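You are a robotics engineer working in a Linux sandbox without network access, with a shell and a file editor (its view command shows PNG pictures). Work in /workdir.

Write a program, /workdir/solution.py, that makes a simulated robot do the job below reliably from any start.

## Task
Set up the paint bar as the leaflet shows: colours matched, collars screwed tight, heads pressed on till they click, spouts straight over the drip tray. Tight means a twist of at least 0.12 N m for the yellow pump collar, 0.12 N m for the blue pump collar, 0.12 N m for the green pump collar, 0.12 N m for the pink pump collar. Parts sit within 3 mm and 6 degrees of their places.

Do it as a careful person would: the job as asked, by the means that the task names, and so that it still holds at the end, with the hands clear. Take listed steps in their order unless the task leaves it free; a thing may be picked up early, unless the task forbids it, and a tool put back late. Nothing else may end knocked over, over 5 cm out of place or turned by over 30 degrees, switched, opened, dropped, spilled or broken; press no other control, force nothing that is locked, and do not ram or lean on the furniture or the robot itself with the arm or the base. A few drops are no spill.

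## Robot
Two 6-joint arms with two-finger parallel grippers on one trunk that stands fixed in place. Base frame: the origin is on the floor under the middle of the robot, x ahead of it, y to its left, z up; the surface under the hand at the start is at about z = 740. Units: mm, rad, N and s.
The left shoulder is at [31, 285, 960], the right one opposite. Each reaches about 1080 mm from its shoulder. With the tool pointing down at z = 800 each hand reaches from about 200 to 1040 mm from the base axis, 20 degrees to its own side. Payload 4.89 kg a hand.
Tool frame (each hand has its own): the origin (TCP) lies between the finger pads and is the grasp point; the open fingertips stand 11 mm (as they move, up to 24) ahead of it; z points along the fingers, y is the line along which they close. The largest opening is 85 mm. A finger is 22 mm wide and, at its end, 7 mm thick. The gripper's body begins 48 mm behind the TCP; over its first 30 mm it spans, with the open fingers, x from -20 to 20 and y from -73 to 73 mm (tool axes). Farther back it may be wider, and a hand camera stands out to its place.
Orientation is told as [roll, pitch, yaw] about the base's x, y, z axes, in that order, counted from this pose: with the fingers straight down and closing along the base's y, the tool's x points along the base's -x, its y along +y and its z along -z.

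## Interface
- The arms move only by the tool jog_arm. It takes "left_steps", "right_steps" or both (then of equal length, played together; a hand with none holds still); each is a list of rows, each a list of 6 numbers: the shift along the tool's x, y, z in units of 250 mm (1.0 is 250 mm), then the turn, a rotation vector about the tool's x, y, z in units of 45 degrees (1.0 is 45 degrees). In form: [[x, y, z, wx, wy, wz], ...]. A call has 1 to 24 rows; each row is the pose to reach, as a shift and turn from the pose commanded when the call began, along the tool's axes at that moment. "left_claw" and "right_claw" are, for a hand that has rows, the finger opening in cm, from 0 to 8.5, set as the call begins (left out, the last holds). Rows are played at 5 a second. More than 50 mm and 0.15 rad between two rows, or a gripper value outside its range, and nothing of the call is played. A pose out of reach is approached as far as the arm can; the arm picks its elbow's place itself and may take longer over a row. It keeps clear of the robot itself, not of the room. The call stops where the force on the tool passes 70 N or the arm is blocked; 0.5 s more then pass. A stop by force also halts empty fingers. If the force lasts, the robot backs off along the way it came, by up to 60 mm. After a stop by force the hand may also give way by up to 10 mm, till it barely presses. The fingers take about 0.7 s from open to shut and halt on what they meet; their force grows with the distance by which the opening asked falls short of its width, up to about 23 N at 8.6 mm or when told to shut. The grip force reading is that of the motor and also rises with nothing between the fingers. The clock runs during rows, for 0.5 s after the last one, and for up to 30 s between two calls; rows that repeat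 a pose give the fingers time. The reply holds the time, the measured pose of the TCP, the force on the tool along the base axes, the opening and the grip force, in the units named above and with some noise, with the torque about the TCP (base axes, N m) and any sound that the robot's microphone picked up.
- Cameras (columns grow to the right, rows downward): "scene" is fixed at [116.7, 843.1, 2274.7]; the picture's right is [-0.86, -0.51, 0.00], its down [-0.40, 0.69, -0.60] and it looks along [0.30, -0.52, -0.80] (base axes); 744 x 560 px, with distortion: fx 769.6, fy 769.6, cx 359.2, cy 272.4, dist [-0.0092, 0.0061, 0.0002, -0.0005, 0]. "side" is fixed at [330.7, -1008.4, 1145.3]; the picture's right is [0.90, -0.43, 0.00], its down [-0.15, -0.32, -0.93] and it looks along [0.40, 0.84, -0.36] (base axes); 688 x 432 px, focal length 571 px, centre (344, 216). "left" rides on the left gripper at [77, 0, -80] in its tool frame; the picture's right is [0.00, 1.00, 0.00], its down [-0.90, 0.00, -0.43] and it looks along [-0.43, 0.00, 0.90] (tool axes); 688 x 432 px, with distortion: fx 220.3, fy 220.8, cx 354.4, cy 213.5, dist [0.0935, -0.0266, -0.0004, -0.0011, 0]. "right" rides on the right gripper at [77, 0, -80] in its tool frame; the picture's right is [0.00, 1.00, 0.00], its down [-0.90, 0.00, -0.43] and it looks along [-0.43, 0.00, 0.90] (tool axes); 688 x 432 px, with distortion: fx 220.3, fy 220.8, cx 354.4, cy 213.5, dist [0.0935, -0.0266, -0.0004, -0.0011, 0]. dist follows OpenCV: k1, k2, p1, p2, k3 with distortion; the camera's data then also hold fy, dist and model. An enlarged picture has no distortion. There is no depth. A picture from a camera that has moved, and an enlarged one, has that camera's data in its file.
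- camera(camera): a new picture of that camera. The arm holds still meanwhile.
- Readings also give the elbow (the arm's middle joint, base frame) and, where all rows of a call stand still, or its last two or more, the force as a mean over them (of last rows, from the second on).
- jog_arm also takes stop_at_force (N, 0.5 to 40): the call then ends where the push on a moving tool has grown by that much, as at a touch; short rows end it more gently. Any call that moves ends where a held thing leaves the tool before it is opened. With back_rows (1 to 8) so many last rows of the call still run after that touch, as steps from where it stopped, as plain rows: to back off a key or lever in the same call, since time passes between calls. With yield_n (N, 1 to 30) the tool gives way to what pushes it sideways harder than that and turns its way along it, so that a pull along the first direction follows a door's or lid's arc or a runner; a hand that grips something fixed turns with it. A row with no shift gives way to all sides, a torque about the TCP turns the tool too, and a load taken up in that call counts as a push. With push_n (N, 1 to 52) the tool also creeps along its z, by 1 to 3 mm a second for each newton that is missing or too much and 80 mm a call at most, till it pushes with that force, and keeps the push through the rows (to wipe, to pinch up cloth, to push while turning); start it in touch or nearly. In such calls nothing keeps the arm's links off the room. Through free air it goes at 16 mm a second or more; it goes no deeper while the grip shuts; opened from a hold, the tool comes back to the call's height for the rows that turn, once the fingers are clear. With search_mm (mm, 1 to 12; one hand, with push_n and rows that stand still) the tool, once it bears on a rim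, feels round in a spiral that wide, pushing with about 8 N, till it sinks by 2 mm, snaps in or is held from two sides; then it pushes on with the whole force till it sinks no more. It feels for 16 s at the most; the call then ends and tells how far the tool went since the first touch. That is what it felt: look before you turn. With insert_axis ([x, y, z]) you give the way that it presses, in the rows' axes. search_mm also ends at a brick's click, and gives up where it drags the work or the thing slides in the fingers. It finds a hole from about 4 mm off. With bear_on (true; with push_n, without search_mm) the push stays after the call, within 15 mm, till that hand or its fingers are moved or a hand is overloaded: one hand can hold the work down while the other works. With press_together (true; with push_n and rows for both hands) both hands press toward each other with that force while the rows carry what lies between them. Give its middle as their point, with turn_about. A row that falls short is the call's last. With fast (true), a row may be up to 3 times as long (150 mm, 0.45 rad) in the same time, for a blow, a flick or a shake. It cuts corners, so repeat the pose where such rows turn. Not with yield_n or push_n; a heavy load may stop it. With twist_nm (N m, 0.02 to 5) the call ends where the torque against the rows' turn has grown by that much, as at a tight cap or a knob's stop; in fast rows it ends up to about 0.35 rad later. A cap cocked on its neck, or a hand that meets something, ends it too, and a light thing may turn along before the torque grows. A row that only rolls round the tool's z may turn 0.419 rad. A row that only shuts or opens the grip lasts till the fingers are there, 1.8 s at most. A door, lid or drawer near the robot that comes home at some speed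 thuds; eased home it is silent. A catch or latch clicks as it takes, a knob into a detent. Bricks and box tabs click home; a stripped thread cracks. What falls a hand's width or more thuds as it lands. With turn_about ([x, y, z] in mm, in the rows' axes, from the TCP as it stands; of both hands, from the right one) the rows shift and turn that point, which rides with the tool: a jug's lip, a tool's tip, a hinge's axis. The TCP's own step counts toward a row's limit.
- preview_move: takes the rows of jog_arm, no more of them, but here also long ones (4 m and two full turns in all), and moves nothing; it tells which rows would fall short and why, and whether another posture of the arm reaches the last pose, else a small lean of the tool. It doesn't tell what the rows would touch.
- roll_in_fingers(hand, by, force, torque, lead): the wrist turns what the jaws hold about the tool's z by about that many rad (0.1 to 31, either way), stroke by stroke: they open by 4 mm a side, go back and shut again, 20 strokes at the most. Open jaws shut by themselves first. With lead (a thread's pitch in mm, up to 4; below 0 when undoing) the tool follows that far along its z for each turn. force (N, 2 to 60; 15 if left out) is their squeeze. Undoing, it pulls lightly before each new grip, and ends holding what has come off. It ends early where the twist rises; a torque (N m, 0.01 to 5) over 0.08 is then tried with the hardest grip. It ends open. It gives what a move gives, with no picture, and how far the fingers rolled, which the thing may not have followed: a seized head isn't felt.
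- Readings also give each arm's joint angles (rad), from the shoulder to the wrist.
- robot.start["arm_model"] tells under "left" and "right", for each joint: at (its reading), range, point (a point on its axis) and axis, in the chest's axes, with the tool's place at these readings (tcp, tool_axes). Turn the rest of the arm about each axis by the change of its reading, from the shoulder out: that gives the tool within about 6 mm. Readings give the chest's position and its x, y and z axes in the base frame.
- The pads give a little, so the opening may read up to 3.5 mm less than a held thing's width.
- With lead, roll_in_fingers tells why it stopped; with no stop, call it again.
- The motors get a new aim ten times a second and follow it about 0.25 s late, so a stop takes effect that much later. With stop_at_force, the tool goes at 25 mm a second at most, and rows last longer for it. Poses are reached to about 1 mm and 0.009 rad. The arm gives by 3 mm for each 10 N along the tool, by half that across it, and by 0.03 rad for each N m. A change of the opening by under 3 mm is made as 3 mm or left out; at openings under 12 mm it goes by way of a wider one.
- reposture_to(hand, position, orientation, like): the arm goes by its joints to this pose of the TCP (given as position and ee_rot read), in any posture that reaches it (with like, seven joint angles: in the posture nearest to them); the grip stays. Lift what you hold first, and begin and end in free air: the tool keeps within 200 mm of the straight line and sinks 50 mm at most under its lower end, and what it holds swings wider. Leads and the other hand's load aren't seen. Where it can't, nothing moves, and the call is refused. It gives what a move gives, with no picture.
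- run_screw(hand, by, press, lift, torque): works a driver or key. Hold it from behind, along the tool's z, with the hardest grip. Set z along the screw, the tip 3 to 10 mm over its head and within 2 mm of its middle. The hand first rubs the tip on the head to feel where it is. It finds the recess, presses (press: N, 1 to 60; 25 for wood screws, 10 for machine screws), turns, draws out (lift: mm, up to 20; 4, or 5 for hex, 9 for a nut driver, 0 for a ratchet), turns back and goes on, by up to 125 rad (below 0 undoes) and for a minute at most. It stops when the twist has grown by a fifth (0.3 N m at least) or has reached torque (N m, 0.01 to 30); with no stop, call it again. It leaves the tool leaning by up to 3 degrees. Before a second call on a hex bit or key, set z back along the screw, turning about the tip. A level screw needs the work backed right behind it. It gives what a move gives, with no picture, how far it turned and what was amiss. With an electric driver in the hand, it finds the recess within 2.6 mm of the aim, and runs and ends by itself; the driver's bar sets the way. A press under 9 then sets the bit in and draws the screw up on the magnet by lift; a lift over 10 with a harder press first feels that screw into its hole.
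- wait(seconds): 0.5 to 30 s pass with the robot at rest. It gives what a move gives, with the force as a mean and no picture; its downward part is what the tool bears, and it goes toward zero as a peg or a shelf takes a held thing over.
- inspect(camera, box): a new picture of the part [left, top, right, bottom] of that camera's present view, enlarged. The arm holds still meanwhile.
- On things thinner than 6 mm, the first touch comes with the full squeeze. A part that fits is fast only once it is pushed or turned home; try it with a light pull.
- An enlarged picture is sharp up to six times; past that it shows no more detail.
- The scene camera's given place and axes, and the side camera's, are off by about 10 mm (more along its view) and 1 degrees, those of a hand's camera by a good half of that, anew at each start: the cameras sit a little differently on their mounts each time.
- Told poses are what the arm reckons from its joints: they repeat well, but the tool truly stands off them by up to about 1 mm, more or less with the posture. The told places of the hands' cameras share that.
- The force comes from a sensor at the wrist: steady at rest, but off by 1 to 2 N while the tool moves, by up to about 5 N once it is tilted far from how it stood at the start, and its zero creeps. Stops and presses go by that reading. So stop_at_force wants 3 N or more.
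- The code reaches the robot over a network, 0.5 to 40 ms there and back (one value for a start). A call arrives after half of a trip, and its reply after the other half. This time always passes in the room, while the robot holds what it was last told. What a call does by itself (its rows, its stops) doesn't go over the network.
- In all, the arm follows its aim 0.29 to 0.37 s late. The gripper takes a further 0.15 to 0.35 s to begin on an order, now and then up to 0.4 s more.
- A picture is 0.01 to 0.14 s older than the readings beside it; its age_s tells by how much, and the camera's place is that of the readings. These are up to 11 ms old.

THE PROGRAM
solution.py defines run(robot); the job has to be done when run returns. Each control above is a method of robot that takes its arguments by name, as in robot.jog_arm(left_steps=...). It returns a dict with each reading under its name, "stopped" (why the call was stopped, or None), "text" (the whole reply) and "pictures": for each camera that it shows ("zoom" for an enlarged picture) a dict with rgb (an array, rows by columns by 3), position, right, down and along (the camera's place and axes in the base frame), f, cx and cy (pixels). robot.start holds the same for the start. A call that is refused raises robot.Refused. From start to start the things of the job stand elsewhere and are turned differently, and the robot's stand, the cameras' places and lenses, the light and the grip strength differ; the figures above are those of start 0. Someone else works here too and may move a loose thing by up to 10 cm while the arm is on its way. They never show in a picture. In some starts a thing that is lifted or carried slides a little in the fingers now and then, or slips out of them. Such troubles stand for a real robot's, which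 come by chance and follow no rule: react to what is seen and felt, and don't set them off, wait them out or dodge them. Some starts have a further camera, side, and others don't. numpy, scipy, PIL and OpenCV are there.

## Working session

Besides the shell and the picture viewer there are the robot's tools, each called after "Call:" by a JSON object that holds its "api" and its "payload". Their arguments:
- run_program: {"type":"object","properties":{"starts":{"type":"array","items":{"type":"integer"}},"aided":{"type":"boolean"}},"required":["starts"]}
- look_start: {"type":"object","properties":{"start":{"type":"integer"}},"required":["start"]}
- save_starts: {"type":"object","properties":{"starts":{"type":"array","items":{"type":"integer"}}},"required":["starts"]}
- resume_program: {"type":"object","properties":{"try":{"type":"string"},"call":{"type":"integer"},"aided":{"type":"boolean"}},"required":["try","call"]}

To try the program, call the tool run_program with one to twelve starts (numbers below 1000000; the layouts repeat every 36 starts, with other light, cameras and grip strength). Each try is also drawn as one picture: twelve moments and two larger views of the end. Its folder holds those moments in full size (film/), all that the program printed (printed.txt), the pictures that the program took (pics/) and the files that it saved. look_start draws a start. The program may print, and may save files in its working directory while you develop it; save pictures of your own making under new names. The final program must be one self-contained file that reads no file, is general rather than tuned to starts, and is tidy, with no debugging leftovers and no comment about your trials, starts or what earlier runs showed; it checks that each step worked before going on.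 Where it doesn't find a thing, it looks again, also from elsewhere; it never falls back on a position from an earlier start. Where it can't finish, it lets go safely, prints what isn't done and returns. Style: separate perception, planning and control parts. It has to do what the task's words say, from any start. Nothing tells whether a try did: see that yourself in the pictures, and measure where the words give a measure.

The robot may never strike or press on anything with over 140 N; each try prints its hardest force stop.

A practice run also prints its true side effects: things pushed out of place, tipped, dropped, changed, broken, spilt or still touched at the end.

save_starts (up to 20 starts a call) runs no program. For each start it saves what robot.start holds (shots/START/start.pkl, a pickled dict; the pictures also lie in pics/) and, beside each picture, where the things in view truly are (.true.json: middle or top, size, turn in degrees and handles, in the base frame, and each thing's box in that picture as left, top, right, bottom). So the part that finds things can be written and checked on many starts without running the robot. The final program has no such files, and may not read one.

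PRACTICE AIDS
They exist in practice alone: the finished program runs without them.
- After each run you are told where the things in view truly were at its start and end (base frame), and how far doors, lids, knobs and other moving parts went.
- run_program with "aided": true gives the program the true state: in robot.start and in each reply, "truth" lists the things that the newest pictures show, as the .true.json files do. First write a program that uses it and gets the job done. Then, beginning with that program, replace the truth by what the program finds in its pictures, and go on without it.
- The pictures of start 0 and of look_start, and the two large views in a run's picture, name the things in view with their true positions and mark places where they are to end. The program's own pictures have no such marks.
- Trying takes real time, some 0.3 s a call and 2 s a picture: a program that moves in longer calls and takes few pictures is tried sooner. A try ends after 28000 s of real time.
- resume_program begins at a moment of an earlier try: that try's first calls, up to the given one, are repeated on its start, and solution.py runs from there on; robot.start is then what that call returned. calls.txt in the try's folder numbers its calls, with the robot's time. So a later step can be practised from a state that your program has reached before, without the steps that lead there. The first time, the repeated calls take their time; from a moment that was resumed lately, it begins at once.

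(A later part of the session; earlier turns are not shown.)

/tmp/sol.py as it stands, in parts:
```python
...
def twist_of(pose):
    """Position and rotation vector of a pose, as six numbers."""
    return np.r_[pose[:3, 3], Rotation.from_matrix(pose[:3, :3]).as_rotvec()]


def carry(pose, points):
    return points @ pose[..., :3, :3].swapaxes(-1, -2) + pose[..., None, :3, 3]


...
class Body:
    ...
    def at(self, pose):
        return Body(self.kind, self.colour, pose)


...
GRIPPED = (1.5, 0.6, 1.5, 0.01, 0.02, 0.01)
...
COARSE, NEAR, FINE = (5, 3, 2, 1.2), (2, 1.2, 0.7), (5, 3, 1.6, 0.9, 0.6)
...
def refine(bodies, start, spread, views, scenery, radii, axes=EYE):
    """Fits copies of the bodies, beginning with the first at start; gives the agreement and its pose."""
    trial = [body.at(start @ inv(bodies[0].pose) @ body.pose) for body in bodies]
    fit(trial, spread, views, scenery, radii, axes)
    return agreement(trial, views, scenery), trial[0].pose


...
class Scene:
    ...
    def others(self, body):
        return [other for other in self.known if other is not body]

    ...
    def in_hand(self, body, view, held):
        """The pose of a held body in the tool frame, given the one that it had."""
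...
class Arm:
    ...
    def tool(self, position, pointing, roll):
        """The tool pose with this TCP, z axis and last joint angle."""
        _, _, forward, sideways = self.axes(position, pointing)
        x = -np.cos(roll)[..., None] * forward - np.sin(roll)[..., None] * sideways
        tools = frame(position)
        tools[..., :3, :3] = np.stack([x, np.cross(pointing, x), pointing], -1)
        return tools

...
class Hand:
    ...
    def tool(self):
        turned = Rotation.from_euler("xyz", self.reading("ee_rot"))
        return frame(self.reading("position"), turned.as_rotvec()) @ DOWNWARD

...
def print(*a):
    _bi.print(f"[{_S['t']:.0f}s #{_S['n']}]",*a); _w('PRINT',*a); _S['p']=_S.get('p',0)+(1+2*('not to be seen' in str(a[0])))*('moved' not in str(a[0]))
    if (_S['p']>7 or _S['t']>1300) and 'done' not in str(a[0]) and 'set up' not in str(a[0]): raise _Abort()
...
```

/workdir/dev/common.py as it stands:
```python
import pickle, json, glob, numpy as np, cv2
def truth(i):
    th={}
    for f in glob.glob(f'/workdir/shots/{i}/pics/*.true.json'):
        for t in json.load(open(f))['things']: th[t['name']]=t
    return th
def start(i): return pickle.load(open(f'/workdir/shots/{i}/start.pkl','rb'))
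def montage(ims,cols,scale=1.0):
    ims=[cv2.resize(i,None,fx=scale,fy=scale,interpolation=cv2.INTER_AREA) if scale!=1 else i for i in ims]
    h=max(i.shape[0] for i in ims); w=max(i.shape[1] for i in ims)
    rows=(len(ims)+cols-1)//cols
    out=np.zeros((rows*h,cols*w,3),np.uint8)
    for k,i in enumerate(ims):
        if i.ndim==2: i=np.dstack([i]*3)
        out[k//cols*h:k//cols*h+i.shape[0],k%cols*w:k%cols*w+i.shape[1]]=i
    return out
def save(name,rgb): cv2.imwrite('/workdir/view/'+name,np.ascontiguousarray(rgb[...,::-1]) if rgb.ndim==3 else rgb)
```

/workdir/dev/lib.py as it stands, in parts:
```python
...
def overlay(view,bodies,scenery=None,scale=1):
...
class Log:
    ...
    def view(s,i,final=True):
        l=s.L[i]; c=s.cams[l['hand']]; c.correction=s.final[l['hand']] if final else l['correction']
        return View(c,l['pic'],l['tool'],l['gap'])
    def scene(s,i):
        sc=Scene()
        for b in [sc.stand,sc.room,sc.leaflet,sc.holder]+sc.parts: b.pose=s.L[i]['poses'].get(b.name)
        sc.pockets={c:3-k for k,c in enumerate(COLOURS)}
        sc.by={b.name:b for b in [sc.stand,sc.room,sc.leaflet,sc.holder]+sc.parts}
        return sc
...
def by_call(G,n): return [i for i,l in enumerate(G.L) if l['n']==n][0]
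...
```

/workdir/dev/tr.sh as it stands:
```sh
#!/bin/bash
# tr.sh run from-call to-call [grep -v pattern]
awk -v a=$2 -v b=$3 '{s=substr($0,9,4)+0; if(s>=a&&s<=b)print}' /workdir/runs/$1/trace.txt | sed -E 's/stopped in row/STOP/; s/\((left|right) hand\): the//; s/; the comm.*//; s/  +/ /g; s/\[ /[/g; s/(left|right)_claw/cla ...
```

Call:
{"api": "run_program", "payload": {"starts": [45,91,95,98,100,102,104,106,107,73], "aided": true}}

```text
start 45: the program ran to its end; ended at 759 s after 432 calls; force stops 0; side effects: none; picture: runs/023_start45/film.png
truly, at the start (base frame, mm): drip tray middle [768.0, 341.0, 750.0], turned -1.0 degrees; square yellow bottle middle [675.0, 432.0, 789.0], turned 148.0 degrees; square blue bottle middle [467.0, 510.0, 789.0], turned 39.0 degrees; square green bottle middle [922.0, 452.0, 789.0], turned -35.0 degrees; square pink bottle middle [767.0, 568.0, 789.0], turned 162.0 degrees; yellow pump collar middle [709.0, -143.0, 756.0], turned -100.0 degrees; yellow pump head middle [521.0, -55.0, 750.0], turned 41.0 degrees; blue pump collar middle [793.0, 208.0, 756.0], turned 75.0 degrees; blue pump head middle [783.0, -420.0, 750.0], turned 176.0 degrees; green pump collar middle [701.0, -404.0, 756.0], turned -140.0 degrees; green pump head middle [803.0, -38.0, 750.0], turned -158.0 degrees; pink pump collar middle [672.0, -90.0, 756.0], turned 112.0 degrees; pink pump head middle [652.0, -327.0, 750.0], turned 16.0 degrees; pump holder middle [749.0, -225.0, 780.0], turned -90.0 degrees; paint bar stand middle [659.0, 110.0, 758.0], turned -90.0 degrees
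truly, at the end (base frame, mm): drip tray middle [622.0, 111.0, 759.0], turned -91.0 degrees; square yellow bottle middle [691.0, 227.0, 797.0], turned 88.0 degrees; square blue bottle middle [690.0, 149.0, 797.0], turned -1.0 degrees; square green bottle middle [689.0, 71.0, 797.0], turned -91.0 degrees; square pink bottle middle [688.0, -7.0, 797.0], turned 89.0 degrees; yellow pump collar middle [691.0, 227.0, 818.0], turned 20.0 degrees; yellow pump head middle [667.0, 228.0, 872.0], turned -91.0 degrees; blue pump collar middle [690.0, 149.0, 818.0], turned -113.0 degrees; blue pump head middle [667.0, 149.0, 872.0], turned -91.0 degrees; green pump collar middle [689.0, 71.0, 818.0], turned 1.0 degrees; green pump head middle [666.0, 71.0, 872.0], turned -90.0 degrees; pink pump collar middle [688.0, -7.0, 818.0], turned -56.0 degrees; pink pump head middle [665.0, -6.0, 872.0], turned -91.0 degrees
[657s #365] something has moved at the blue head
[700s #393] something has moved at the pink head
[704s #398] the fingers met something at the pink head
[759s #432] The paint bar is set up.
wall 902 cpu 63 views 86

start 91: the program ran to its end; ended at 869 s after 459 calls; force stops 0; side effects: none; picture: runs/023_start91/film.png
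truly, at the start (base frame, mm): drip tray middle [724.0, 464.0, 750.0], turned 5.0 degrees; square yellow bottle middle [835.0, 293.0, 789.0], turned -162.0 degrees; square blue bottle middle [982.0, 380.0, 789.0], turned 157.0 degrees; square green bottle middle [924.0, 210.0, 789.0], turned 172.0 degrees; square pink bottle middle [618.0, 166.0, 789.0], turned 48.0 degrees; yellow pump collar middle [829.0, -411.0, 756.0], turned -85.0 degrees; yellow pump head middle [929.0, -113.0, 750.0], turned 119.0 degrees; blue pump collar middle [958.0, -39.0, 756.0], turned 53.0 degrees; blue pump head middle [698.0, -523.0, 750.0], turned 1.0 degrees; green pump collar middle [950.0, -492.0, 756.0], turned -174.0 degrees; green pump head middle [650.0, -176.0, 750.0], turned -160.0 degrees; pink pump collar middle [888.0, -529.0, 756.0], turned -84.0 degrees; pink pump head middle [685.0, -289.0, 750.0], turned 178.0 degrees
truly, at the end (base frame, mm): drip tray middle [771.0, 13.0, 759.0], turned -91.0 degrees; square yellow bottle middle [841.0, 129.0, 797.0], turned 179.0 degrees; square blue bottle middle [840.0, 50.0, 797.0], turned 179.0 degrees; square green bottle middle [840.0, -28.0, 797.0], turned 179.0 degrees; square pink bottle middle [839.0, -106.0, 797.0], turned -1.0 degrees; yellow pump collar middle [841.0, 129.0, 818.0], turned -174.0 degrees; yellow pump head middle [817.0, 129.0, 872.0], turned -91.0 degrees; blue pump collar middle [840.0, 50.0, 818.0], turned -145.0 degrees; blue pump head middle [816.0, 50.0, 872.0], turned -90.0 degrees; green pump collar middle [840.0, -28.0, 818.0], turned -131.0 degrees; green pump head middle [816.0, -28.0, 872.0], turned -90.0 degrees; pink pump collar middle [839.0, -106.0, 818.0], turned -111.0 degrees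; pink pump head middle [816.0, -106.0, 872.0], turned -91.0 degrees
[648s #329] the tray is not seen at its place
[783s #409] the blue head is not seen at its place
[869s #459] The paint bar is set up.
wall 1031 cpu 66 views 88

start 95: the program ran to its end; ended at 764 s after 420 calls; force stops 0; side effects: none; picture: runs/023_start95/film.png
truly, at the start (base frame, mm): drip tray middle [879.0, 325.0, 750.0], turned 178.0 degrees; square yellow bottle middle [762.0, 417.0, 789.0], turned 169.0 degrees; square blue bottle middle [515.0, 233.0, 789.0], turned -83.0 degrees; square green bottle middle [659.0, 550.0, 789.0], turned -171.0 degrees; square pink bottle middle [884.0, 459.0, 789.0], turned 151.0 degrees; yellow pump collar middle [833.0, -27.0, 756.0], turned 30.0 degrees; yellow pump head middle [541.0, 145.0, 750.0], turned -140.0 degrees; blue pump collar middle [588.0, -177.0, 756.0], turned -68.0 degrees; blue pump head middle [894.0, -346.0, 750.0], turned 61.0 degrees; green pump collar middle [717.0, -144.0, 756.0], turned 174.0 degrees; green pump head middle [892.0, -196.0, 750.0], turned -77.0 degrees; pink pump collar middle [864.0, -116.0, 756.0], turned 124.0 degrees; pink pump head middle [673.0, -300.0, 750.0], turned 7.0 degrees; pump holder middle [794.0, -244.0, 780.0], turned -89.0 degrees; paint bar stand middle [709.0, 110.0, 758.0], turned -90.0 degrees
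truly, at the end (base frame, mm): drip tray middle [673.0, 109.0, 759.0], turned 90.0 degrees; square yellow bottle middle [741.0, 227.0, 797.0], turned -180.0 degrees; square blue bottle middle [741.0, 148.0, 797.0], turned -90.0 degrees; square green bottle middle [741.0, 71.0, 797.0], turned 179.0 degrees; square pink bottle middle [741.0, -7.0, 797.0], turned 89.0 degrees; yellow pump collar middle [741.0, 227.0, 818.0], turned -70.0 degrees; yellow pump head middle [717.0, 226.0, 872.0], turned -90.0 degrees; blue pump collar middle [741.0, 148.0, 818.0], turned 130.0 degrees; blue pump head middle [717.0, 148.0, 872.0], turned -90.0 degrees; green pump collar middle [741.0, 71.0, 818.0], turned -14.0 degrees; green pump head middle [717.0, 71.0, 872.0], turned -90.0 degrees; pink pump collar middle [741.0, -7.0, 818.0], turned -124.0 degrees; pink pump head middle [718.0, -8.0, 872.0], turned -90.0 degrees
[361s #190] something has moved at the green pump
[478s #251] something has moved at the pink pump
[764s #420] The paint bar is set up.
wall 831 cpu 54 views 81

start 98: the program ran to its end; ended at 842 s after 441 calls; force stops 0; side effects: none; picture: runs/023_start98/film.png
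truly, at the start (base frame, mm): drip tray middle [906.0, 187.0, 750.0], turned -160.0 degrees; square yellow bottle middle [525.0, 224.0, 789.0], turned 11.0 degrees; square blue bottle middle [644.0, 312.0, 789.0], turned 126.0 degrees; square green bottle middle [832.0, 322.0, 789.0], turned 4.0 degrees; square pink bottle middle [866.0, 41.0, 789.0], turned -15.0 degrees; yellow pump collar middle [899.0, -483.0, 757.0], turned 35.0 degrees; yellow pump head middle [471.0, -385.0, 750.0], turned -152.0 degrees; blue pump collar middle [689.0, -298.0, 756.0], turned -135.0 degrees; blue pump head middle [706.0, -436.0, 750.0], turned -19.0 degrees; green pump collar middle [592.0, -355.0, 756.0], turned 149.0 degrees; green pump head middle [882.0, -172.0, 750.0], turned 43.0 degrees; pink pump collar middle [922.0, -379.0, 756.0], turned -144.0 degrees; pink pump head middle [534.0, -611.0, 750.0], turned 67.0 degrees; pump holder middle [798.0, -411.0, 780.0], turned -89.0 degrees; paint bar stand middle [709.0, -90.0, 758.0], turned -90.0 degrees
truly, at the end (base frame, mm): drip tray middle [672.0, -90.0, 759.0], turned -90.0 degrees; square yellow bottle middle [741.0, 27.0, 797.0], turned 1.0 degrees; square blue bottle middle [742.0, -51.0, 797.0], turned 90.0 degrees; square green bottle middle [742.0, -129.0, 797.0], turned 0.0 degrees; square pink bottle middle [741.0, -208.0, 797.0], turned 0.0 degrees; yellow pump collar middle [741.0, 27.0, 817.0], turned 62.0 degrees; yellow pump head middle [718.0, 27.0, 872.0], turned -90.0 degrees; blue pump collar middle [742.0, -51.0, 818.0], turned -85.0 degrees; blue pump head middle [718.0, -51.0, 872.0], turned -90.0 degrees; green pump collar middle [742.0, -129.0, 818.0], turned -115.0 degrees; green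 pump head middle [718.0, -129.0, 872.0], turned -90.0 degrees; pink pump collar middle [741.0, -208.0, 818.0], turned -60.0 degrees; pink pump head middle [718.0, -208.0, 872.0], turned -90.0 degrees
[842s #441] The paint bar is set up.
wall 925 cpu 60 views 81

start 100: the program ran to its end; ended at 743 s after 417 calls; force stops 0; side effects: none; picture: runs/023_start100/film.png
truly, at the start (base frame, mm): drip tray middle [662.0, 277.0, 750.0], turned 0.0 degrees; square yellow bottle middle [850.0, 367.0, 789.0], turned 27.0 degrees; square blue bottle middle [713.0, 506.0, 789.0], turned -40.0 degrees; square green bottle middle [598.0, 389.0, 789.0], turned 157.0 degrees; square pink bottle middle [513.0, 181.0, 789.0], turned 7.0 degrees; yellow pump collar middle [826.0, -216.0, 756.0], turned 169.0 degrees; yellow pump head middle [578.0, -343.0, 750.0], turned -36.0 degrees; blue pump collar middle [805.0, -456.0, 756.0], turned -52.0 degrees; blue pump head middle [451.0, -91.0, 750.0], turned -90.0 degrees; green pump collar middle [719.0, -322.0, 756.0], turned -116.0 degrees; green pump head middle [791.0, -8.0, 750.0], turned 167.0 degrees; pink pump collar middle [705.0, -220.0, 756.0], turned -170.0 degrees; pink pump head middle [866.0, -364.0, 750.0], turned 15.0 degrees; paint bar stand middle [659.0, 60.0, 758.0], turned -90.0 degrees; pump holder middle [774.0, -315.0, 780.0], turned -84.0 degrees
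truly, at the end (base frame, mm): drip tray middle [622.0, 59.0, 759.0], turned 90.0 degrees; square yellow bottle middle [691.0, 177.0, 797.0], turned -1.0 degrees; square blue bottle middle [691.0, 99.0, 797.0], turned -91.0 degrees; square green bottle middle [691.0, 21.0, 797.0], turned 90.0 degrees; square pink bottle middle [691.0, -57.0, 797.0], turned 0.0 degrees; yellow pump collar middle [691.0, 177.0, 818.0], turned -53.0 degrees; yellow pump head middle [668.0, 177.0, 872.0], turned -90.0 degrees; blue pump collar middle [691.0, 99.0, 818.0], turned -114.0 degrees; blue pump head middle [668.0, 100.0, 872.0], turned -91.0 degrees; green pump collar middle [691.0, 21.0, 817.0], turned 32.0 degrees; green pump head middle [668.0, 21.0, 872.0], turned -90.0 degrees; pink pump collar middle [691.0, -57.0, 818.0], turned -54.0 degrees; pink pump head middle [667.0, -57.0, 872.0], turned -90.0 degrees
[743s #417] The paint bar is set up.
wall 789 cpu 52 views 79

start 102: the program ran to its end; ended at 827 s after 432 calls; force stops 0; side effects: none; picture: runs/023_start102/film.png
truly, at the start (base frame, mm): drip tray middle [742.0, 259.0, 750.0], turned -3.0 degrees; square yellow bottle middle [750.0, 367.0, 789.0], turned -129.0 degrees; square blue bottle middle [664.0, 373.0, 789.0], turned -88.0 degrees; square green bottle middle [863.0, 66.0, 789.0], turned 5.0 degrees; square pink bottle middle [570.0, 119.0, 789.0], turned 39.0 degrees; yellow pump collar middle [588.0, -252.0, 756.0], turned 129.0 degrees; yellow pump head middle [919.0, -276.0, 750.0], turned -138.0 degrees; blue pump collar middle [878.0, -433.0, 756.0], turned -55.0 degrees; blue pump head middle [472.0, -445.0, 750.0], turned -40.0 degrees; green pump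 collar middle [683.0, -389.0, 756.0], turned -124.0 degrees; green pump head middle [607.0, -467.0, 750.0], turned -80.0 degrees; pink pump collar middle [872.0, -146.0, 756.0], turned -7.0 degrees; pink pump head middle [677.0, -212.0, 750.0], turned -7.0 degrees; paint bar stand middle [709.0, 10.0, 758.0], turned -90.0 degrees; pump holder middle [799.0, -325.0, 780.0], turned -90.0 degrees
truly, at the end (base frame, mm): drip tray middle [673.0, 9.0, 759.0], turned -90.0 degrees; square yellow bottle middle [741.0, 127.0, 797.0], turned 179.0 degrees; square blue bottle middle [741.0, 49.0, 797.0], turned -90.0 degrees; square green bottle middle [741.0, -29.0, 797.0], turned -1.0 degrees; square pink bottle middle [742.0, -107.0, 797.0], turned 0.0 degrees; yellow pump collar middle [741.0, 127.0, 817.0], turned -47.0 degrees; yellow pump head middle [717.0, 127.0, 872.0], turned -90.0 degrees; blue pump collar middle [741.0, 49.0, 818.0], turned 148.0 degrees; blue pump head middle [717.0, 49.0, 872.0], turned -90.0 degrees; green pump collar middle [741.0, -29.0, 818.0], turned 34.0 degrees; green pump head middle [717.0, -29.0, 872.0], turned -90.0 degrees; pink pump collar middle [742.0, -107.0, 818.0], turned -117.0 degrees; pink pump head middle [718.0, -107.0, 872.0], turned -89.0 degrees
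[827s #432] The paint bar is set up.
wall 948 cpu 58 views 79

start 104: the program ran to its end; ended at 876 s after 464 calls; force stops 0; side effects: none; picture: runs/023_start104/film.png
truly, at the start (base frame, mm): drip tray middle [699.0, 282.0, 750.0], turned -6.0 degrees; square yellow bottle middle [708.0, 367.0, 789.0], turned -132.0 degrees; square blue bottle middle [615.0, 391.0, 789.0], turned -76.0 degrees; square green bottle middle [898.0, 362.0, 789.0], turned -89.0 degrees; square pink bottle middle [780.0, 480.0, 789.0], turned 56.0 degrees; yellow pump collar middle [883.0, -230.0, 756.0], turned 7.0 degrees; yellow pump head middle [532.0, -5.0, 750.0], turned -133.0 degrees; blue pump collar middle [893.0, -312.0, 756.0], turned 84.0 degrees; blue pump head middle [643.0, -418.0, 750.0], turned 127.0 degrees; green pump collar middle [878.0, -443.0, 756.0], turned 24.0 degrees; green pump head middle [536.0, -124.0, 750.0], turned -57.0 degrees; pink pump collar middle [846.0, -127.0, 756.0], turned -157.0 degrees; pink pump head middle [681.0, -298.0, 750.0], turned 149.0 degrees; paint bar stand middle [709.0, 60.0, 758.0], turned -90.0 degrees; pump holder middle [814.0, -320.0, 780.0], turned -89.0 degrees
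truly, at the end (base frame, mm): drip tray middle [673.0, 60.0, 759.0], turned -90.0 degrees; square yellow bottle middle [741.0, 177.0, 797.0], turned 179.0 degrees; square blue bottle middle [741.0, 99.0, 797.0], turned -91.0 degrees; square green bottle middle [741.0, 21.0, 797.0], turned -90.0 degrees; square pink bottle middle [741.0, -57.0, 797.0], turned 0.0 degrees; yellow pump collar middle [741.0, 177.0, 818.0], turned -85.0 degrees; yellow pump head middle [717.0, 177.0, 872.0], turned -90.0 degrees; blue pump collar middle [741.0, 99.0, 818.0], turned -55.0 degrees; blue pump head middle [717.0, 99.0, 872.0], turned -90.0 degrees; green pump collar middle [741.0, 21.0, 818.0], turned -131.0 degrees; green pump head middle [717.0, 21.0, 872.0], turned -90.0 degrees; pink pump collar middle [741.0, -57.0, 818.0], turned -65.0 degrees; pink pump head middle [718.0, -57.0, 872.0], turned -90.0 degrees
[667s #332] the fingers missed the tray
[876s #464] The paint bar is set up.
wall 997 cpu 64 views 91

start 106: the program ran to its end; ended at 983 s after 522 calls; force stops 0; side effects: none; picture: runs/023_start106/film.png
truly, at the start (base frame, mm): drip tray middle [801.0, 270.0, 750.0], turned -92.0 degrees; square yellow bottle middle [676.0, 424.0, 789.0], turned 112.0 degrees; square blue bottle middle [588.0, 432.0, 789.0], turned 54.0 degrees; square green bottle middle [643.0, 275.0, 789.0], turned 155.0 degrees; square pink bottle middle [492.0, 115.0, 789.0], turned 101.0 degrees; yellow pump collar middle [799.0, -538.0, 756.0], turned -38.0 degrees; yellow pump head middle [456.0, -569.0, 750.0], turned -26.0 degrees; blue pump collar middle [802.0, 37.0, 756.0], turned -106.0 degrees; blue pump head middle [845.0, -352.0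, 750.0], turned 141.0 degrees; green pump collar middle [526.0, -359.0, 756.0], turned 108.0 degrees; green pump head middle [667.0, -287.0, 750.0], turned 8.0 degrees; pink pump collar middle [614.0, -403.0, 756.0], turned -79.0 degrees; pink pump head middle [671.0, -592.0, 750.0], turned 155.0 degrees; paint bar stand middle [659.0, -40.0, 758.0], turned -90.0 degrees; pump holder middle [749.0, -384.0, 780.0], turned -94.0 degrees
truly, at the end (base frame, mm): drip tray middle [623.0, -41.0, 759.0], turned 90.0 degrees; square yellow bottle middle [692.0, 77.0, 797.0], turned 90.0 degrees; square blue bottle middle [691.0, -1.0, 797.0], turned 0.0 degrees; square green bottle middle [691.0, -79.0, 797.0], turned 89.0 degrees; square pink bottle middle [691.0, -157.0, 797.0], turned 89.0 degrees; yellow pump collar middle [692.0, 77.0, 818.0], turned -115.0 degrees; yellow pump head middle [668.0, 77.0, 872.0], turned -90.0 degrees; blue pump collar middle [691.0, -1.0, 818.0], turned 61.0 degrees; blue pump head middle [668.0, -1.0, 872.0], turned -90.0 degrees; green pump collar middle [691.0, -79.0, 818.0], turned -54.0 degrees; green pump head middle [668.0, -79.0, 872.0], turned -90.0 degrees; pink pump collar middle [691.0, -157.0, 818.0], turned 55.0 degrees; pink pump head middle [668.0, -157.0, 872.0], turned -90.0 degrees; pump holder middle [749.0, -384.0, 780.0], turned -94.0 degrees
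[293s #154] the pink pump does not go in
[744s #381] the tray does not go in
[983s #522] The paint bar is set up.
wall 1139 cpu 58 views 94

start 107: the program ran to its end; ended at 802 s after 425 calls; force stops 0; side effects: none; picture: runs/023_start107/film.png
truly, at the start (base frame, mm): drip tray middle [834.0, 266.0, 750.0], turned 2.0 degrees; square yellow bottle middle [800.0, 478.0, 789.0], turned 30.0 degrees; square blue bottle middle [615.0, 358.0, 789.0], turned -149.0 degrees; square green bottle middle [915.0, 55.0, 789.0], turned -172.0 degrees; square pink bottle middle [936.0, 378.0, 789.0], turned 40.0 degrees; yellow pump collar middle [741.0, -243.0, 756.0], turned 77.0 degrees; yellow pump head middle [625.0, -3.0, 750.0], turned -146.0 degrees; blue pump collar middle [809.0, -480.0, 756.0], turned -104.0 degrees; blue pump head middle [641.0, -435.0, 750.0], turned -66.0 degrees; green pump collar middle [715.0, -328.0, 756.0], turned -44.0 degrees; green pump head middle [675.0, -513.0, 750.0], turned -178.0 degrees; pink pump collar middle [638.0, -246.0, 756.0], turned 49.0 degrees; pink pump head middle [948.0, -384.0, 750.0], turned -6.0 degrees; paint bar stand middle [759.0, 10.0, 758.0], turned -90.0 degrees; pump holder middle [849.0, -325.0, 780.0], turned -90.0 degrees
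truly, at the end (base frame, mm): drip tray middle [723.0, 10.0, 759.0], turned -90.0 degrees; square yellow bottle middle [791.0, 127.0, 797.0], turned -1.0 degrees; square blue bottle middle [791.0, 49.0, 797.0], turned 179.0 degrees; square green bottle middle [791.0, -29.0, 797.0], turned -180.0 degrees; square pink bottle middle [791.0, -107.0, 797.0], turned 0.0 degrees; yellow pump collar middle [791.0, 127.0, 818.0], turned -20.0 degrees; yellow pump head middle [767.0, 127.0, 872.0], turned -90.0 degrees; blue pump collar middle [791.0, 49.0, 818.0], turned -143.0 degrees; blue pump head middle [767.0, 49.0, 872.0], turned -90.0 degrees; green pump collar middle [791.0, -29.0, 818.0], turned -112.0 degrees; green pump head middle [767.0, -29.0, 872.0], turned -90.0 degrees; pink pump collar middle [791.0, -107.0, 818.0], turned -84.0 degrees; pink pump head middle [767.0, -108.0, 872.0], turned -89.0 degrees
[151s #83] the green bottle is not seen at its place
[619s #317] the fingers missed the yellow head
[802s #425] The paint bar is set up.
wall 878 cpu 49 views 83

start 73: the program ran to its end; ended at 964 s after 516 calls; force stops 0; side effects: none; picture: runs/023_start73/film.png
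truly, at the start (base frame, mm): drip tray middle [734.0, 251.0, 750.0], turned 14.0 degrees; square yellow bottle middle [588.0, 417.0, 789.0], turned -117.0 degrees; square blue bottle middle [677.0, 423.0, 789.0], turned -33.0 degrees; square green bottle middle [708.0, 516.0, 789.0], turned 23.0 degrees; square pink bottle middle [965.0, 363.0, 789.0], turned 78.0 degrees; yellow pump collar middle [938.0, -492.0, 756.0], turned -118.0 degrees; yellow pump head middle [664.0, -524.0, 750.0], turned -105.0 degrees; blue pump collar middle [784.0, -484.0, 756.0], turned 167.0 degrees; blue pump head middle [645.0, -432.0, 750.0], turned -163.0 degrees; green pump collar middle [627.0, -238.0, 756.0], turned -120.0 degrees; green pump head middle [901.0, -89.0, 750.0], turned 51.0 degrees; pink pump collar middle [937.0, -257.0, 756.0], turned 83.0 degrees; pink pump head middle [661.0, -332.0, 750.0], turned -141.0 degrees; pump holder middle [856.0, -345.0, 780.0], turned -89.0 degrees; paint bar stand middle [759.0, 10.0, 758.0], turned -90.0 degrees
truly, at the end (base frame, mm): drip tray middle [724.0, 9.0, 759.0], turned -90.0 degrees; square yellow bottle middle [791.0, 127.0, 797.0], turned 179.0 degrees; square blue bottle middle [791.0, 49.0, 797.0], turned -90.0 degrees; square green bottle middle [791.0, -29.0, 797.0], turned -1.0 degrees; square pink bottle middle [791.0, -107.0, 797.0], turned 90.0 degrees; yellow pump collar middle [791.0, 127.0, 818.0], turned 8.0 degrees; yellow pump head middle [768.0, 127.0, 872.0], turned -90.0 degrees; blue pump collar middle [791.0, 49.0, 818.0], turned -47.0 degrees; blue pump head middle [767.0, 49.0, 872.0], turned -91.0 degrees; green pump collar middle [791.0, -29.0, 818.0], turned 151.0 degrees; green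 pump head middle [767.0, -29.0, 872.0], turned -90.0 degrees; pink pump collar middle [791.0, -107.0, 818.0], turned -81.0 degrees; pink pump head middle [767.0, -107.0, 872.0], turned -90.0 degrees
[677s #359] the right hand was stopped on its way: stopped in row 7 (right hand): the held thing left the tool; the commanded pose is now the measured one
[696s #371] the fingers missed the green head
[950s #509] the blue head is not seen at its place
[964s #516] The paint bar is set up.
wall 1125 cpu 96 views 106
```

```bash
cd /workdir && X='^ *[0-9.]+ # *[0-9]+ +(view|pick|line_up|insert|let_go|park|recover|withdraw)'; W=170 dev/tr.sh 023_start106 128 156 "$X" | head -60
```

```text
 252.8 #128 > r 20 {claw: 5.0} [585.2, -331.7, 896.6] [-19. -17.6 60.3] F [-0.4, 0.4, -1.0] Tz -0.08 gap 50.4 
 255.6 #129 > r 10 {claw: 5.0} [549.2, -416.2, 818.6] [-0.2 -33.9 11.3] F [-0.5, 0.1, -0.6] Tz -0.04 gap 50.4 
 255.6 #130 confirm pink pump 0.90 q=0.90 [589.1 -407.8 756.7]/[120.2 11.3 -122.9] est-true [-0.3 -0.1 0.2] true [614.0, -403.0, 756.0] yaw -79.0 tilt 88
 256.6 #131 > r 1 [560.4, -413.5, 801.4] [0. -33.5 10.6] F [-0.9, -0.1, -0.8] Tz -0.05 gap 50.4 
 259.0 #132 > r 8 {saf: 6} [581.7, -409.2, 768.6] [-0.2 -33.8 10.8] F [-1.0, -0.2, -0.6] Tz -0.04 gap 50.4 
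 261.2 #133 > r 1 {claw: 0.0} [581.7, -409.2, 768.6] [-0.2 -33.9 10.8] F [-1.1, 0.1, -0.6] Tz -0.06 gap 32.3 
 262.9 #134 > r 5 [581.5, -409.1, 817.3] [-0.2 -33.8 10.8] F [-0.8, 0.0, -1.1] Tz -0.08 gap 32.3 
 267.7 #135 > r 20 [689.5, -184.1, 953.4] [8.7 49.4 -21.3] F [0.8, -0.6, -1.2] Tz 0.02 gap 32.3 
 268.8 #136 > r 2 [700.7, -162.7, 956.5] [0.1 54.9 -30.1] F [1.0, -0.3, -1.9] Tz 0.08 gap 32.3 
 268.8 #137 in_hand pink pump q=0.86 [-6.4 0.3 5.3]/[0. 10.7 0.1] d [-3.8 0.3 5. ] est-true [-6. 3.8 -3.8] true [691.0, -157.0, 922.0] yaw -135.0 tilt 0
 268.8 #137 confirm stand 0.83 q=0.83 [660.3 -39.9 740.1]/[-0.1 0. -0.1] est-true [1.3 0.2 0.1] true [659.0, -40.0, 758.0] yaw -90.0 tilt 0
 271.1 #138 > r 2 [701.0, -162.9, 956.1] [-0.3 44.1 -30.3] F [0.4, 0.0, -1.8] Tz 0.06 gap 32.3 
 272.3 #139 > r 2 {saf: 6} [700.9, -162.2, 945.9] [-0.3 44.1 -30.3] F [0.3, -0.4, -1.0] Tz 0.04 gap 32.3 
 274.9 #140 > r 20 {saf: 4.5} [701.7, -162.4, 922.5] [-0.3 44.1 -30.3] F [0.4, 0.1, 0.1] Tz 0.09 gap 32.3 STOP 11 force
 276.2 #141 > r 20 {saf: 9} [701.8, -162.4, 922.5] [-0.3 44.1 -30.3] F [-0.1, 0.0, 0.9] Tz 0.05 gap 32.3 STOP 3 force
 277.3 #142 > r 2 [701.0, -162.4, 962.6] [-0.4 44.1 -30.3] F [0.3, -0.1, -1.8] Tz 0.05 gap 32.3 
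 277.3 #143 in_hand pink pump q=0.88 [0.3 0. -0.1]/[-0. -0.1 -0. ] d [0.3 0. -0.1] est-true [-4.4 3.1 -5.2] true [696.0, -160.0, 927.0] yaw -135.0 tilt 11
 277.3 #143 confirm stand 0.73 q=0.73 [660.1 -40. 740.1]/[-0.1 -0. -0. ] est-true [1.1 0. 0.1] true [659.0, -40.0, 758.0] yaw -90.0 tilt 0
 278.4 #144 > r 1 [701.1, -162.6, 962.9] [0.4 44.2 -29.8] F [0.2, -0.1, -1.8] Tz 0.04 gap 32.3 
 280.0 #145 > r 4 {saf: 6} [701.3, -162.3, 946.4] [0.4 44.2 -29.9] F [0.5, 0.1, -1.3] Tz 0.11 gap 32.3 
 282.6 #146 > r 20 {saf: 4.5} [701.5, -162.4, 922.6] [0.4 44.2 -29.8] F [0.6, 0.0, -0.3] Tz 0.09 gap 32.3 STOP 10 force
 283.9 #147 > r 20 {saf: 9} [701.6, -162.4, 922.6] [0.4 44.2 -29.8] F [0.7, 0.1, 0.5] Tz 0.09 gap 32.3 STOP 4 force
 285.0 #148 > r 2 [701.5, -161.5, 962.1] [0.3 44.2 -29.9] F [0.5, -0.2, -1.9] Tz 0.03 gap 32.3 
 285.0 #149 in_hand pink pump q=0.89 [0.1 -0.2 -0.2]/[-0. -0.1 -0. ] d [0.1 -0.2 -0.2] est-true [-4.8 3.2 -4.5] true [697.0, -159.0, 926.0] yaw -135.0 tilt 10
 285.0 #149 confirm stand 0.73 q=0.73 [660.1 -40.1 740.1]/[-0.1 -0. 0. ] est-true [1.1 -0.1 0.1] true [659.0, -40.0, 758.0] yaw -90.0 tilt 0
 286.1 #150 > r 1 [701.3, -162.3, 962.7] [-0.3 44.1 -29.8] F [0.2, -0.1, -1.9] Tz 0.04 gap 32.3 
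 287.7 #151 > r 4 {saf: 6} [701.2, -162.5, 946.0] [-0.4 44.2 -30.3] F [0.9, -0.2, -1.2] Tz 0.09 gap 32.3 
 290.3 #152 > r 20 {saf: 4.5} [701.4, -162.5, 922.7] [-0.3 44.2 -30.3] F [0.0, 0.2, 0.0] Tz 0.07 gap 32.3 STOP 11 force
 291.6 #153 > r 20 {saf: 9} [701.6, -162.5, 922.7] [-0.3 44.2 -30.3] F [0.5, 0.1, 0.5] Tz 0.09 gap 32.3 STOP 4 force
 292.7 #154 > r 2 [701.8, -162.6, 962.4] [-0.4 44.2 -30.3] F [0.9, 0.0, -1.7] Tz 0.09 gap 32.3 
 292.7 #154 PRINT the pink pump does not go in
 292.7 #154 put_aside
 293.6 #155 > r 1 [701.7, -162.4, 963.4] [-0.3 44.2 -30.3] F [0.8, -0.2, -2.0] Tz 0.03 gap 32.3 
 293.6 #155 lay_down [458.3 -52.5 756.5]/[110.4 29.6 -110.4]
 298.4 #156 > r 20 [444.3, -61.6, 932.6] [0.4 -45.7 29.9] F [-1.6, 0.5, -1.4] Tz -0.19 gap 32.3 
```

```bash
cd /workdir && X='^ *[0-9.]+ # *[0-9]+ +(view|pick|line_up|insert|let_go|park|recover|withdraw)'; W=170 dev/tr.sh 023_start106 325 382 "$X" | head -75
```

```text
 645.7 #325 > r 1 [690.9, 77.1, 858.4] [0.2 -0.2 -169.9] F [0.4, 0.0, -0.4] Tz 0.03 gap 42.9 
 645.7 #325 stroke -30 twist 0.20 z 843.3
 647.0 #326 > r 3 [691.3, 77.6, 919.3] [0.1 -0.1 -169.9] F [0.0, 0.2, -0.2] Tz -0.02 gap 42.9 
 647.0 #327 confirm stand 0.82 q=0.82 [659.2 -40.1 740.6]/[-0.1 0. -0. ] est-true [0.2 -0.1 0.6] true [659.0, -40.0, 758.0] yaw -90.0 tilt 0
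 647.0 #327 confirm yellow pump 0.71 q=0.71 [691.1 77.3 843.1]/[0.2 -0.4 0.1] est-true [0.2 0.4 0.1] true [691.0, 77.0, 818.0] yaw -115.0 tilt 0
 647.0 #327 seating yellow pump True [0.4 -0.4 0.5 0. ]
 647.0 #327 seat tray <left w2/24 c5.3 place-lean 0 exit [0. 0. 49.] goal [623.1 -40.1 749.3]>
 652.1 #328 > r 20 {claw: 8.5} [547.6, -291.3, 1029.0] [-6.3 -1.7 76.4] F [-0.4, 0.6, 0.0] Tz 0.0 gap 85.1 
 655.1 #329 > r 11 {claw: 8.5} [470.1, -490.1, 1090.6] [0.1 -10.1 0.1] F [-0.5, 0.9, -0.5] Tz -0.04 gap 85.1 
 658.0 #330 > l 11 {claw: 8.5} [825.4, 267.3, 939.6] [-0.2 0.2 -2. ] F [0.2, 0.6, -0.4] Tz -0.01 gap 85.1 
 658.0 #331 confirm tray 0.94 q=0.94 [801. 269.8 739.9]/[0. 0.1 178. ] est-true [-0. -0.2 -0.1] true [801.0, 270.0, 750.0] yaw -92.0 tilt 0
 658.0 #331 locate tray False q=0.94 [801. 269.8 739.9]/[0. 0.1 178. ] est-true [-0. -0.2 -0.1] true [801.0, 270.0, 750.0] yaw -92.0 tilt 0
 661.6 #332 > l 13 {claw: 2.45} [779.0, 271.1, 832.5] [0. 0.2 87.7] F [0.5, 0.1, -0.1] Tz 0.02 gap 24.3 
 661.6 #333 confirm tray 0.91 q=0.91 [800.3 268.8 740.1]/[0. 0.1 178.1] est-true [-0.7 -1.2 0.1] true [801.0, 270.0, 750.0] yaw -92.0 tilt 0
 661.6 #333 locate tray False q=0.91 [800.3 268.8 740.1]/[0. 0.1 178.1] est-true [-0.7 -1.2 0.1] true [801.0, 270.0, 750.0] yaw -92.0 tilt 0
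 662.9 #334 > l 1 [779.7, 270.3, 812.6] [0. 0.2 87.7] F [0.1, 0.4, 0.6] Tz 0.01 gap 24.3 
 665.2 #335 > l 8 {saf: 6} [779.5, 270.5, 773.1] [0. 0.2 87.7] F [0.6, 0.2, -0.2] Tz 0.02 gap 24.3 
 666.7 #336 > l 1 {claw: 0.0} [779.5, 270.5, 773.2] [0. 0.2 88.1] F [0.6, 0.8, 0.3] Tz -0.03 gap 3.2 
 668.5 #337 > l 5 [779.5, 270.9, 821.8] [0. 0.1 88.2] F [0.4, 0.1, -1.2] Tz 0.01 gap 2.9 
 672.6 #338 > l 17 [601.3, -40.2, 819.6] [0.1 0.2 89.9] F [0.2, 0.2, -0.9] Tz 0.02 gap 2.9 
 672.6 #339 confirm stand 0.72 q=0.72 [658.6 -40.5 740. ]/[-0. 0. -0.] est-true [-0.4 -0.5 -0. ] true [659.0, -40.0, 758.0] yaw -90.0 tilt 0
 673.8 #340 > l 1 [601.3, -40.2, 819.5] [0.1 0.2 89.9] F [0.5, 0.3, -0.9] Tz 0.02 gap 2.9 
 674.7 #341 > l 1 [591.0, -40.2, 807.0] [0.1 0.2 89.9] F [0.8, 0.5, -1.0] Tz 0.04 gap 2.9 
 677.3 #342 > l 11 {saf: 4.5} [591.0, -40.3, 789.2] [0. 0.3 89.9] F [0.8, -0.1, 0.0] Tz 0.02 gap 2.9 STOP 10 force
 678.2 #343 > l 1 [600.9, -40.8, 797.1] [-0.1 -0.3 90. ] F [0.2, 0.3, -1.5] Tz -0.01 gap 2.9 
 679.1 #344 > l 1 {saf: 6} [601.0, -40.9, 792.2] [-0.1 -0.3 90. ] F [0.5, 0.7, -1.2] Tz 0.03 gap 2.9 
 680.8 #345 > l 5 {saf: 4.5} [601.1, -40.9, 784.5] [-0.2 0.2 89.9] F [0.2, 0.3, 0.9] Tz 0.02 gap 2.9 STOP 5 force
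 682.1 #346 > l 3 {push_n: 6} [600.9, -38.2, 784.4] [-0.2 0.3 89.9] F [0.1, -1.5, 4.4] Tz -0.01 gap 2.9 
 683.8 #347 > l 5 {push_n: 6} [601.3, -42.2, 784.4] [-0.2 0.3 90. ] F [0.1, 2.5, 4.8] Tz 0.0 gap 2.9 
 685.7 #348 > l 6 {push_n: 6} [601.2, -36.5, 784.4] [-0.3 0.3 89.9] F [0.4, -2.5, 5.1] Tz 0.0 gap 2.9 
 688.1 #349 > l 8 {push_n: 6} [601.6, -44.4, 784.6] [-0.2 0.4 90. ] F [0.6, 3.1, 4.5] Tz -0.01 gap 2.9 
 690.8 #350 > l 10 {push_n: 6} [601.4, -33.6, 784.3] [-0.2 0.4 89.9] F [0.2, -2.2, 5.5] Tz 0.0 gap 2.9 
 694.1 #351 > l 13 {push_n: 6} [601.8, -46.8, 784.5] [-0.2 0.4 90. ] F [0.6, 3.0, 4.4] Tz 0.01 gap 2.9 
 695.2 #352 > l 2 [600.8, -48.2, 816.8] [0. 0. 89.9] F [0.4, 0.7, -1.5] Tz 0.01 gap 2.9 
 695.2 #353 confirm stand 0.71 q=0.71 [658.7 -40.7 740.1]/[-0. 0. -0.] est-true [-0.3 -0.7 0.1] true [659.0, -40.0, 758.0] yaw -90.0 tilt 0
 696.3 #354 > l 1 [601.1, -40.9, 816.8] [0. 0. 89.9] F [0.2, 0.1, -1.1] Tz 0.02 gap 2.9 
 697.3 #355 > l 1 [591.6, -40.9, 807.8] [0. 0. 89.9] F [0.7, 0.3, -1.3] Tz 0.03 gap 2.9 
 700.0 #356 > l 11 {saf: 4.5} [591.4, -40.8, 789.0] [0. -0.2 89.9] F [0.6, -0.1, 0.8] Tz 0.02 gap 2.9 STOP 11 force
 700.9 #357 > l 1 [601.1, -40.9, 796.8] [0. 0. 90.] F [0.2, 0.4, -1.6] Tz -0.01 gap 2.9 
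 701.8 #358 > l 1 {saf: 6} [600.8, -40.6, 791.4] [-0.1 0.3 89.9] F [0.2, 0.6, -1.3] Tz 0.0 gap 2.9 
 703.5 #359 > l 5 {saf: 4.5} [600.9, -40.6, 784.1] [-0.2 1. 89.9] F [0.3, -0.2, 1.8] Tz 0.03 gap 2.9 STOP 5 force
 704.8 #360 > l 3 {push_n: 6} [601.2, -39.0, 784.3] [0. 0.8 89.9] F [0.2, -0.3, 4.1] Tz 0.01 gap 2.9 
 706.3 #361 > l 4 {push_n: 6} [601.9, -42.1, 784.1] [0. 0.7 90. ] F [0.0, 2.9, 4.4] Tz 0.01 gap 2.9 
 708.2 #362 > l 6 {push_n: 6} [601.0, -35.9, 784.1] [0. 0.6 89.9] F [1.2, -0.9, 3.3] Tz 0.01 gap 2.9 
 710.8 #363 > l 9 {push_n: 6} [602.1, -45.3, 784.3] [0. 0.6 90. ] F [0.3, 2.6, 4.1] Tz 0.02 gap 2.9 
 713.7 #364 > l 11 {push_n: 6} [601.6, -34.2, 784.1] [0. 0.6 89.9] F [-0.3, -2.2, 5.8] Tz 0.03 gap 2.9 
 716.8 #365 > l 12 {push_n: 6} [601.4, -47.5, 784.1] [0. 0.6 90. ] F [0.7, 3.3, 4.2] Tz 0.04 gap 2.9 
 718.0 #366 > l 2 [600.9, -48.6, 816.7] [0.1 0.2 90. ] F [0.0, 0.1, -1.7] Tz -0.01 gap 2.9 
 718.0 #367 confirm stand 0.72 q=0.72 [658.6 -40.9 740. ]/[-0. 0. -0.] est-true [-0.4 -0.9 0. ] true [659.0, -40.0, 758.0] yaw -90.0 tilt 0
 719.1 #368 > l 1 [601.0, -40.9, 817.5] [0.1 0.3 90. ] F [0.7, -0.3, -1.6] Tz 0.0 gap 2.9 
 720.0 #369 > l 1 [591.5, -41.4, 807.3] [-0.3 0.3 90. ] F [0.4, 0.3, -1.2] Tz 0.04 gap 2.9 
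 722.7 #370 > l 11 {saf: 4.5} [591.7, -41.4, 788.7] [-0.3 0. 89.9] F [0.1, -0.1, 0.9] Tz 0.02 gap 2.9 STOP 11 force
 723.6 #371 > l 1 [600.6, -40.3, 796.6] [-0.1 0.4 89.9] F [0.1, 0.3, -1.9] Tz 0.0 gap 2.9 
 724.5 #372 > l 1 {saf: 6} [600.1, -40.9, 792.3] [-0.1 0.4 89.9] F [0.5, 0.7, -1.0] Tz 0.02 gap 2.9 
 725.8 #373 > l 5 {saf: 4.5} [600.1, -40.9, 788.7] [-0.1 0.3 89.9] F [0.9, -0.2, 0.3] Tz 0.0 gap 2.9 STOP 4 force
 728.9 #374 > l 3 {push_n: 9, search_mm: 6.0} [600.8, -40.9, 783.9] [-0.2 2.7 90.1] F [0.2, 0.3, 0.6] Tz 0.01 gap 2.9 the left tool went since the first touch: [0.3, 0.2,
 730.2 #375 > l 3 {push_n: 6} [601.0, -38.7, 783.8] [-0.2 2.7 90. ] F [1.1, -1.2, 3.7] Tz 0.0 gap 2.9 
 732.0 #376 > l 5 {push_n: 6} [601.4, -42.5, 783.8] [-0.3 2.8 90.1] F [0.5, 3.6, 6.2] Tz 0.0 gap 2.9 
 733.9 #377 > l 6 {push_n: 6} [600.7, -36.8, 783.5] [-0.3 2.8 90. ] F [0.5, -1.8, 5.9] Tz -0.02 gap 2.9 
 736.2 #378 > l 8 {push_n: 6} [601.0, -45.4, 783.6] [-0.3 2.8 90.1] F [0.9, 3.4, 4.0] Tz 0.01 gap 2.9 
 739.2 #379 > l 11 {push_n: 6} [601.0, -33.2, 783.7] [-0.3 2.9 90. ] F [0.8, -1.6, 4.7] Tz 0.04 gap 2.9 
 742.5 #380 > l 13 {push_n: 6} [601.5, -48.7, 784.1] [-0.3 3. 90.1] F [0.8, 3.7, 7.0] Tz 0.0 gap 2.9 
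 743.6 #381 > l 2 [600.7, -49.6, 815.9] [-0.2 2.6 90.1] F [0.1, 0.5, -1.9] Tz 0.01 gap 2.9 
 743.6 #381 PRINT the tray does not go in
 743.6 #381 put_aside
 744.6 #382 > l 1 [600.5, -49.5, 819.8] [-0.2 2.6 90.1] F [0.6, 0.4, -1.6] Tz 0.02 gap 2.9 
 744.6 #382 lay_down [620. 340. 740.]/[-0. -0. 90.]
```

```bash
cd /workdir/dev && cat > t1.py <<'EOF'
from lib import *
G=Log('023_start106')
i=by_call(G,137); v=G.view(i); sc=G.scene(i); b=sc.pumps['pink']; held=G.L[i]['load'][1]
s,p=refine([b],v.tool@held,GRIPPED,[v],sc.known,FINE[1:],v.tool); print(s,twist_of(inv(v.tool)@p@inv(held)))
h2=sc.in_hand(b,v,held)
ims=[overlay(v,[b.at(p)],sc.others(b)),overlay(v,[b.at(v.tool@h2)],sc.others(b))]
save('x.png',montage(ims,2))
EOF
python t1.py
```

```text
0.7122969837587007 [-1.4   0.35 -0.15  0.    0.    0.  ]
```

View /workdir/view/x.png

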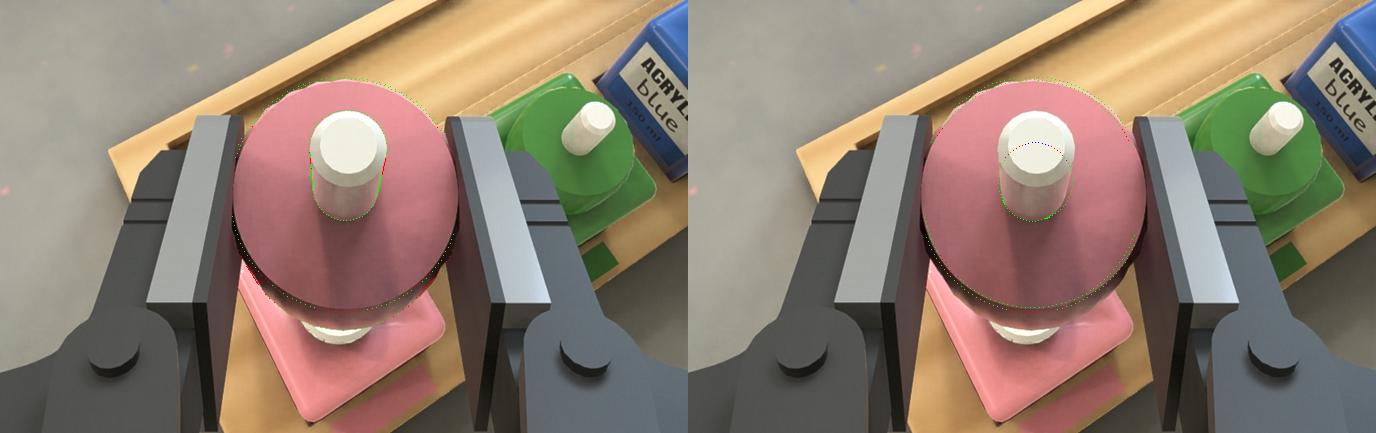

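```bash
cd /workdir/dev && cat >> t1.py <<'EOF'
ims=[overlay(v,[b.at(q)],sc.others(b),3)[200:1080,640:1440] for q in (p,v.tool@h2)]
save('x.png',montage(ims,2))
print(np.array(carry(p,np.array([0,0,-25.]))), [t for t in G.L[i]['truth'] if 'pink pump collar' in t['name']])
EOF
python t1.py
```

```text
0.7122969837587007 [-1.4   0.35 -0.15  0.    0.    0.  ]
[[ 691.45 -156.92  922.65]] [{'name': 'pink pump collar', 'centre': [691.0, -157.0, 922.0], 'size': [33.0, 33.0, 110.0], 'yaw': -135.0, 'tilt': 0, 'foot_top_z': [866.0, 977.0]}]
```

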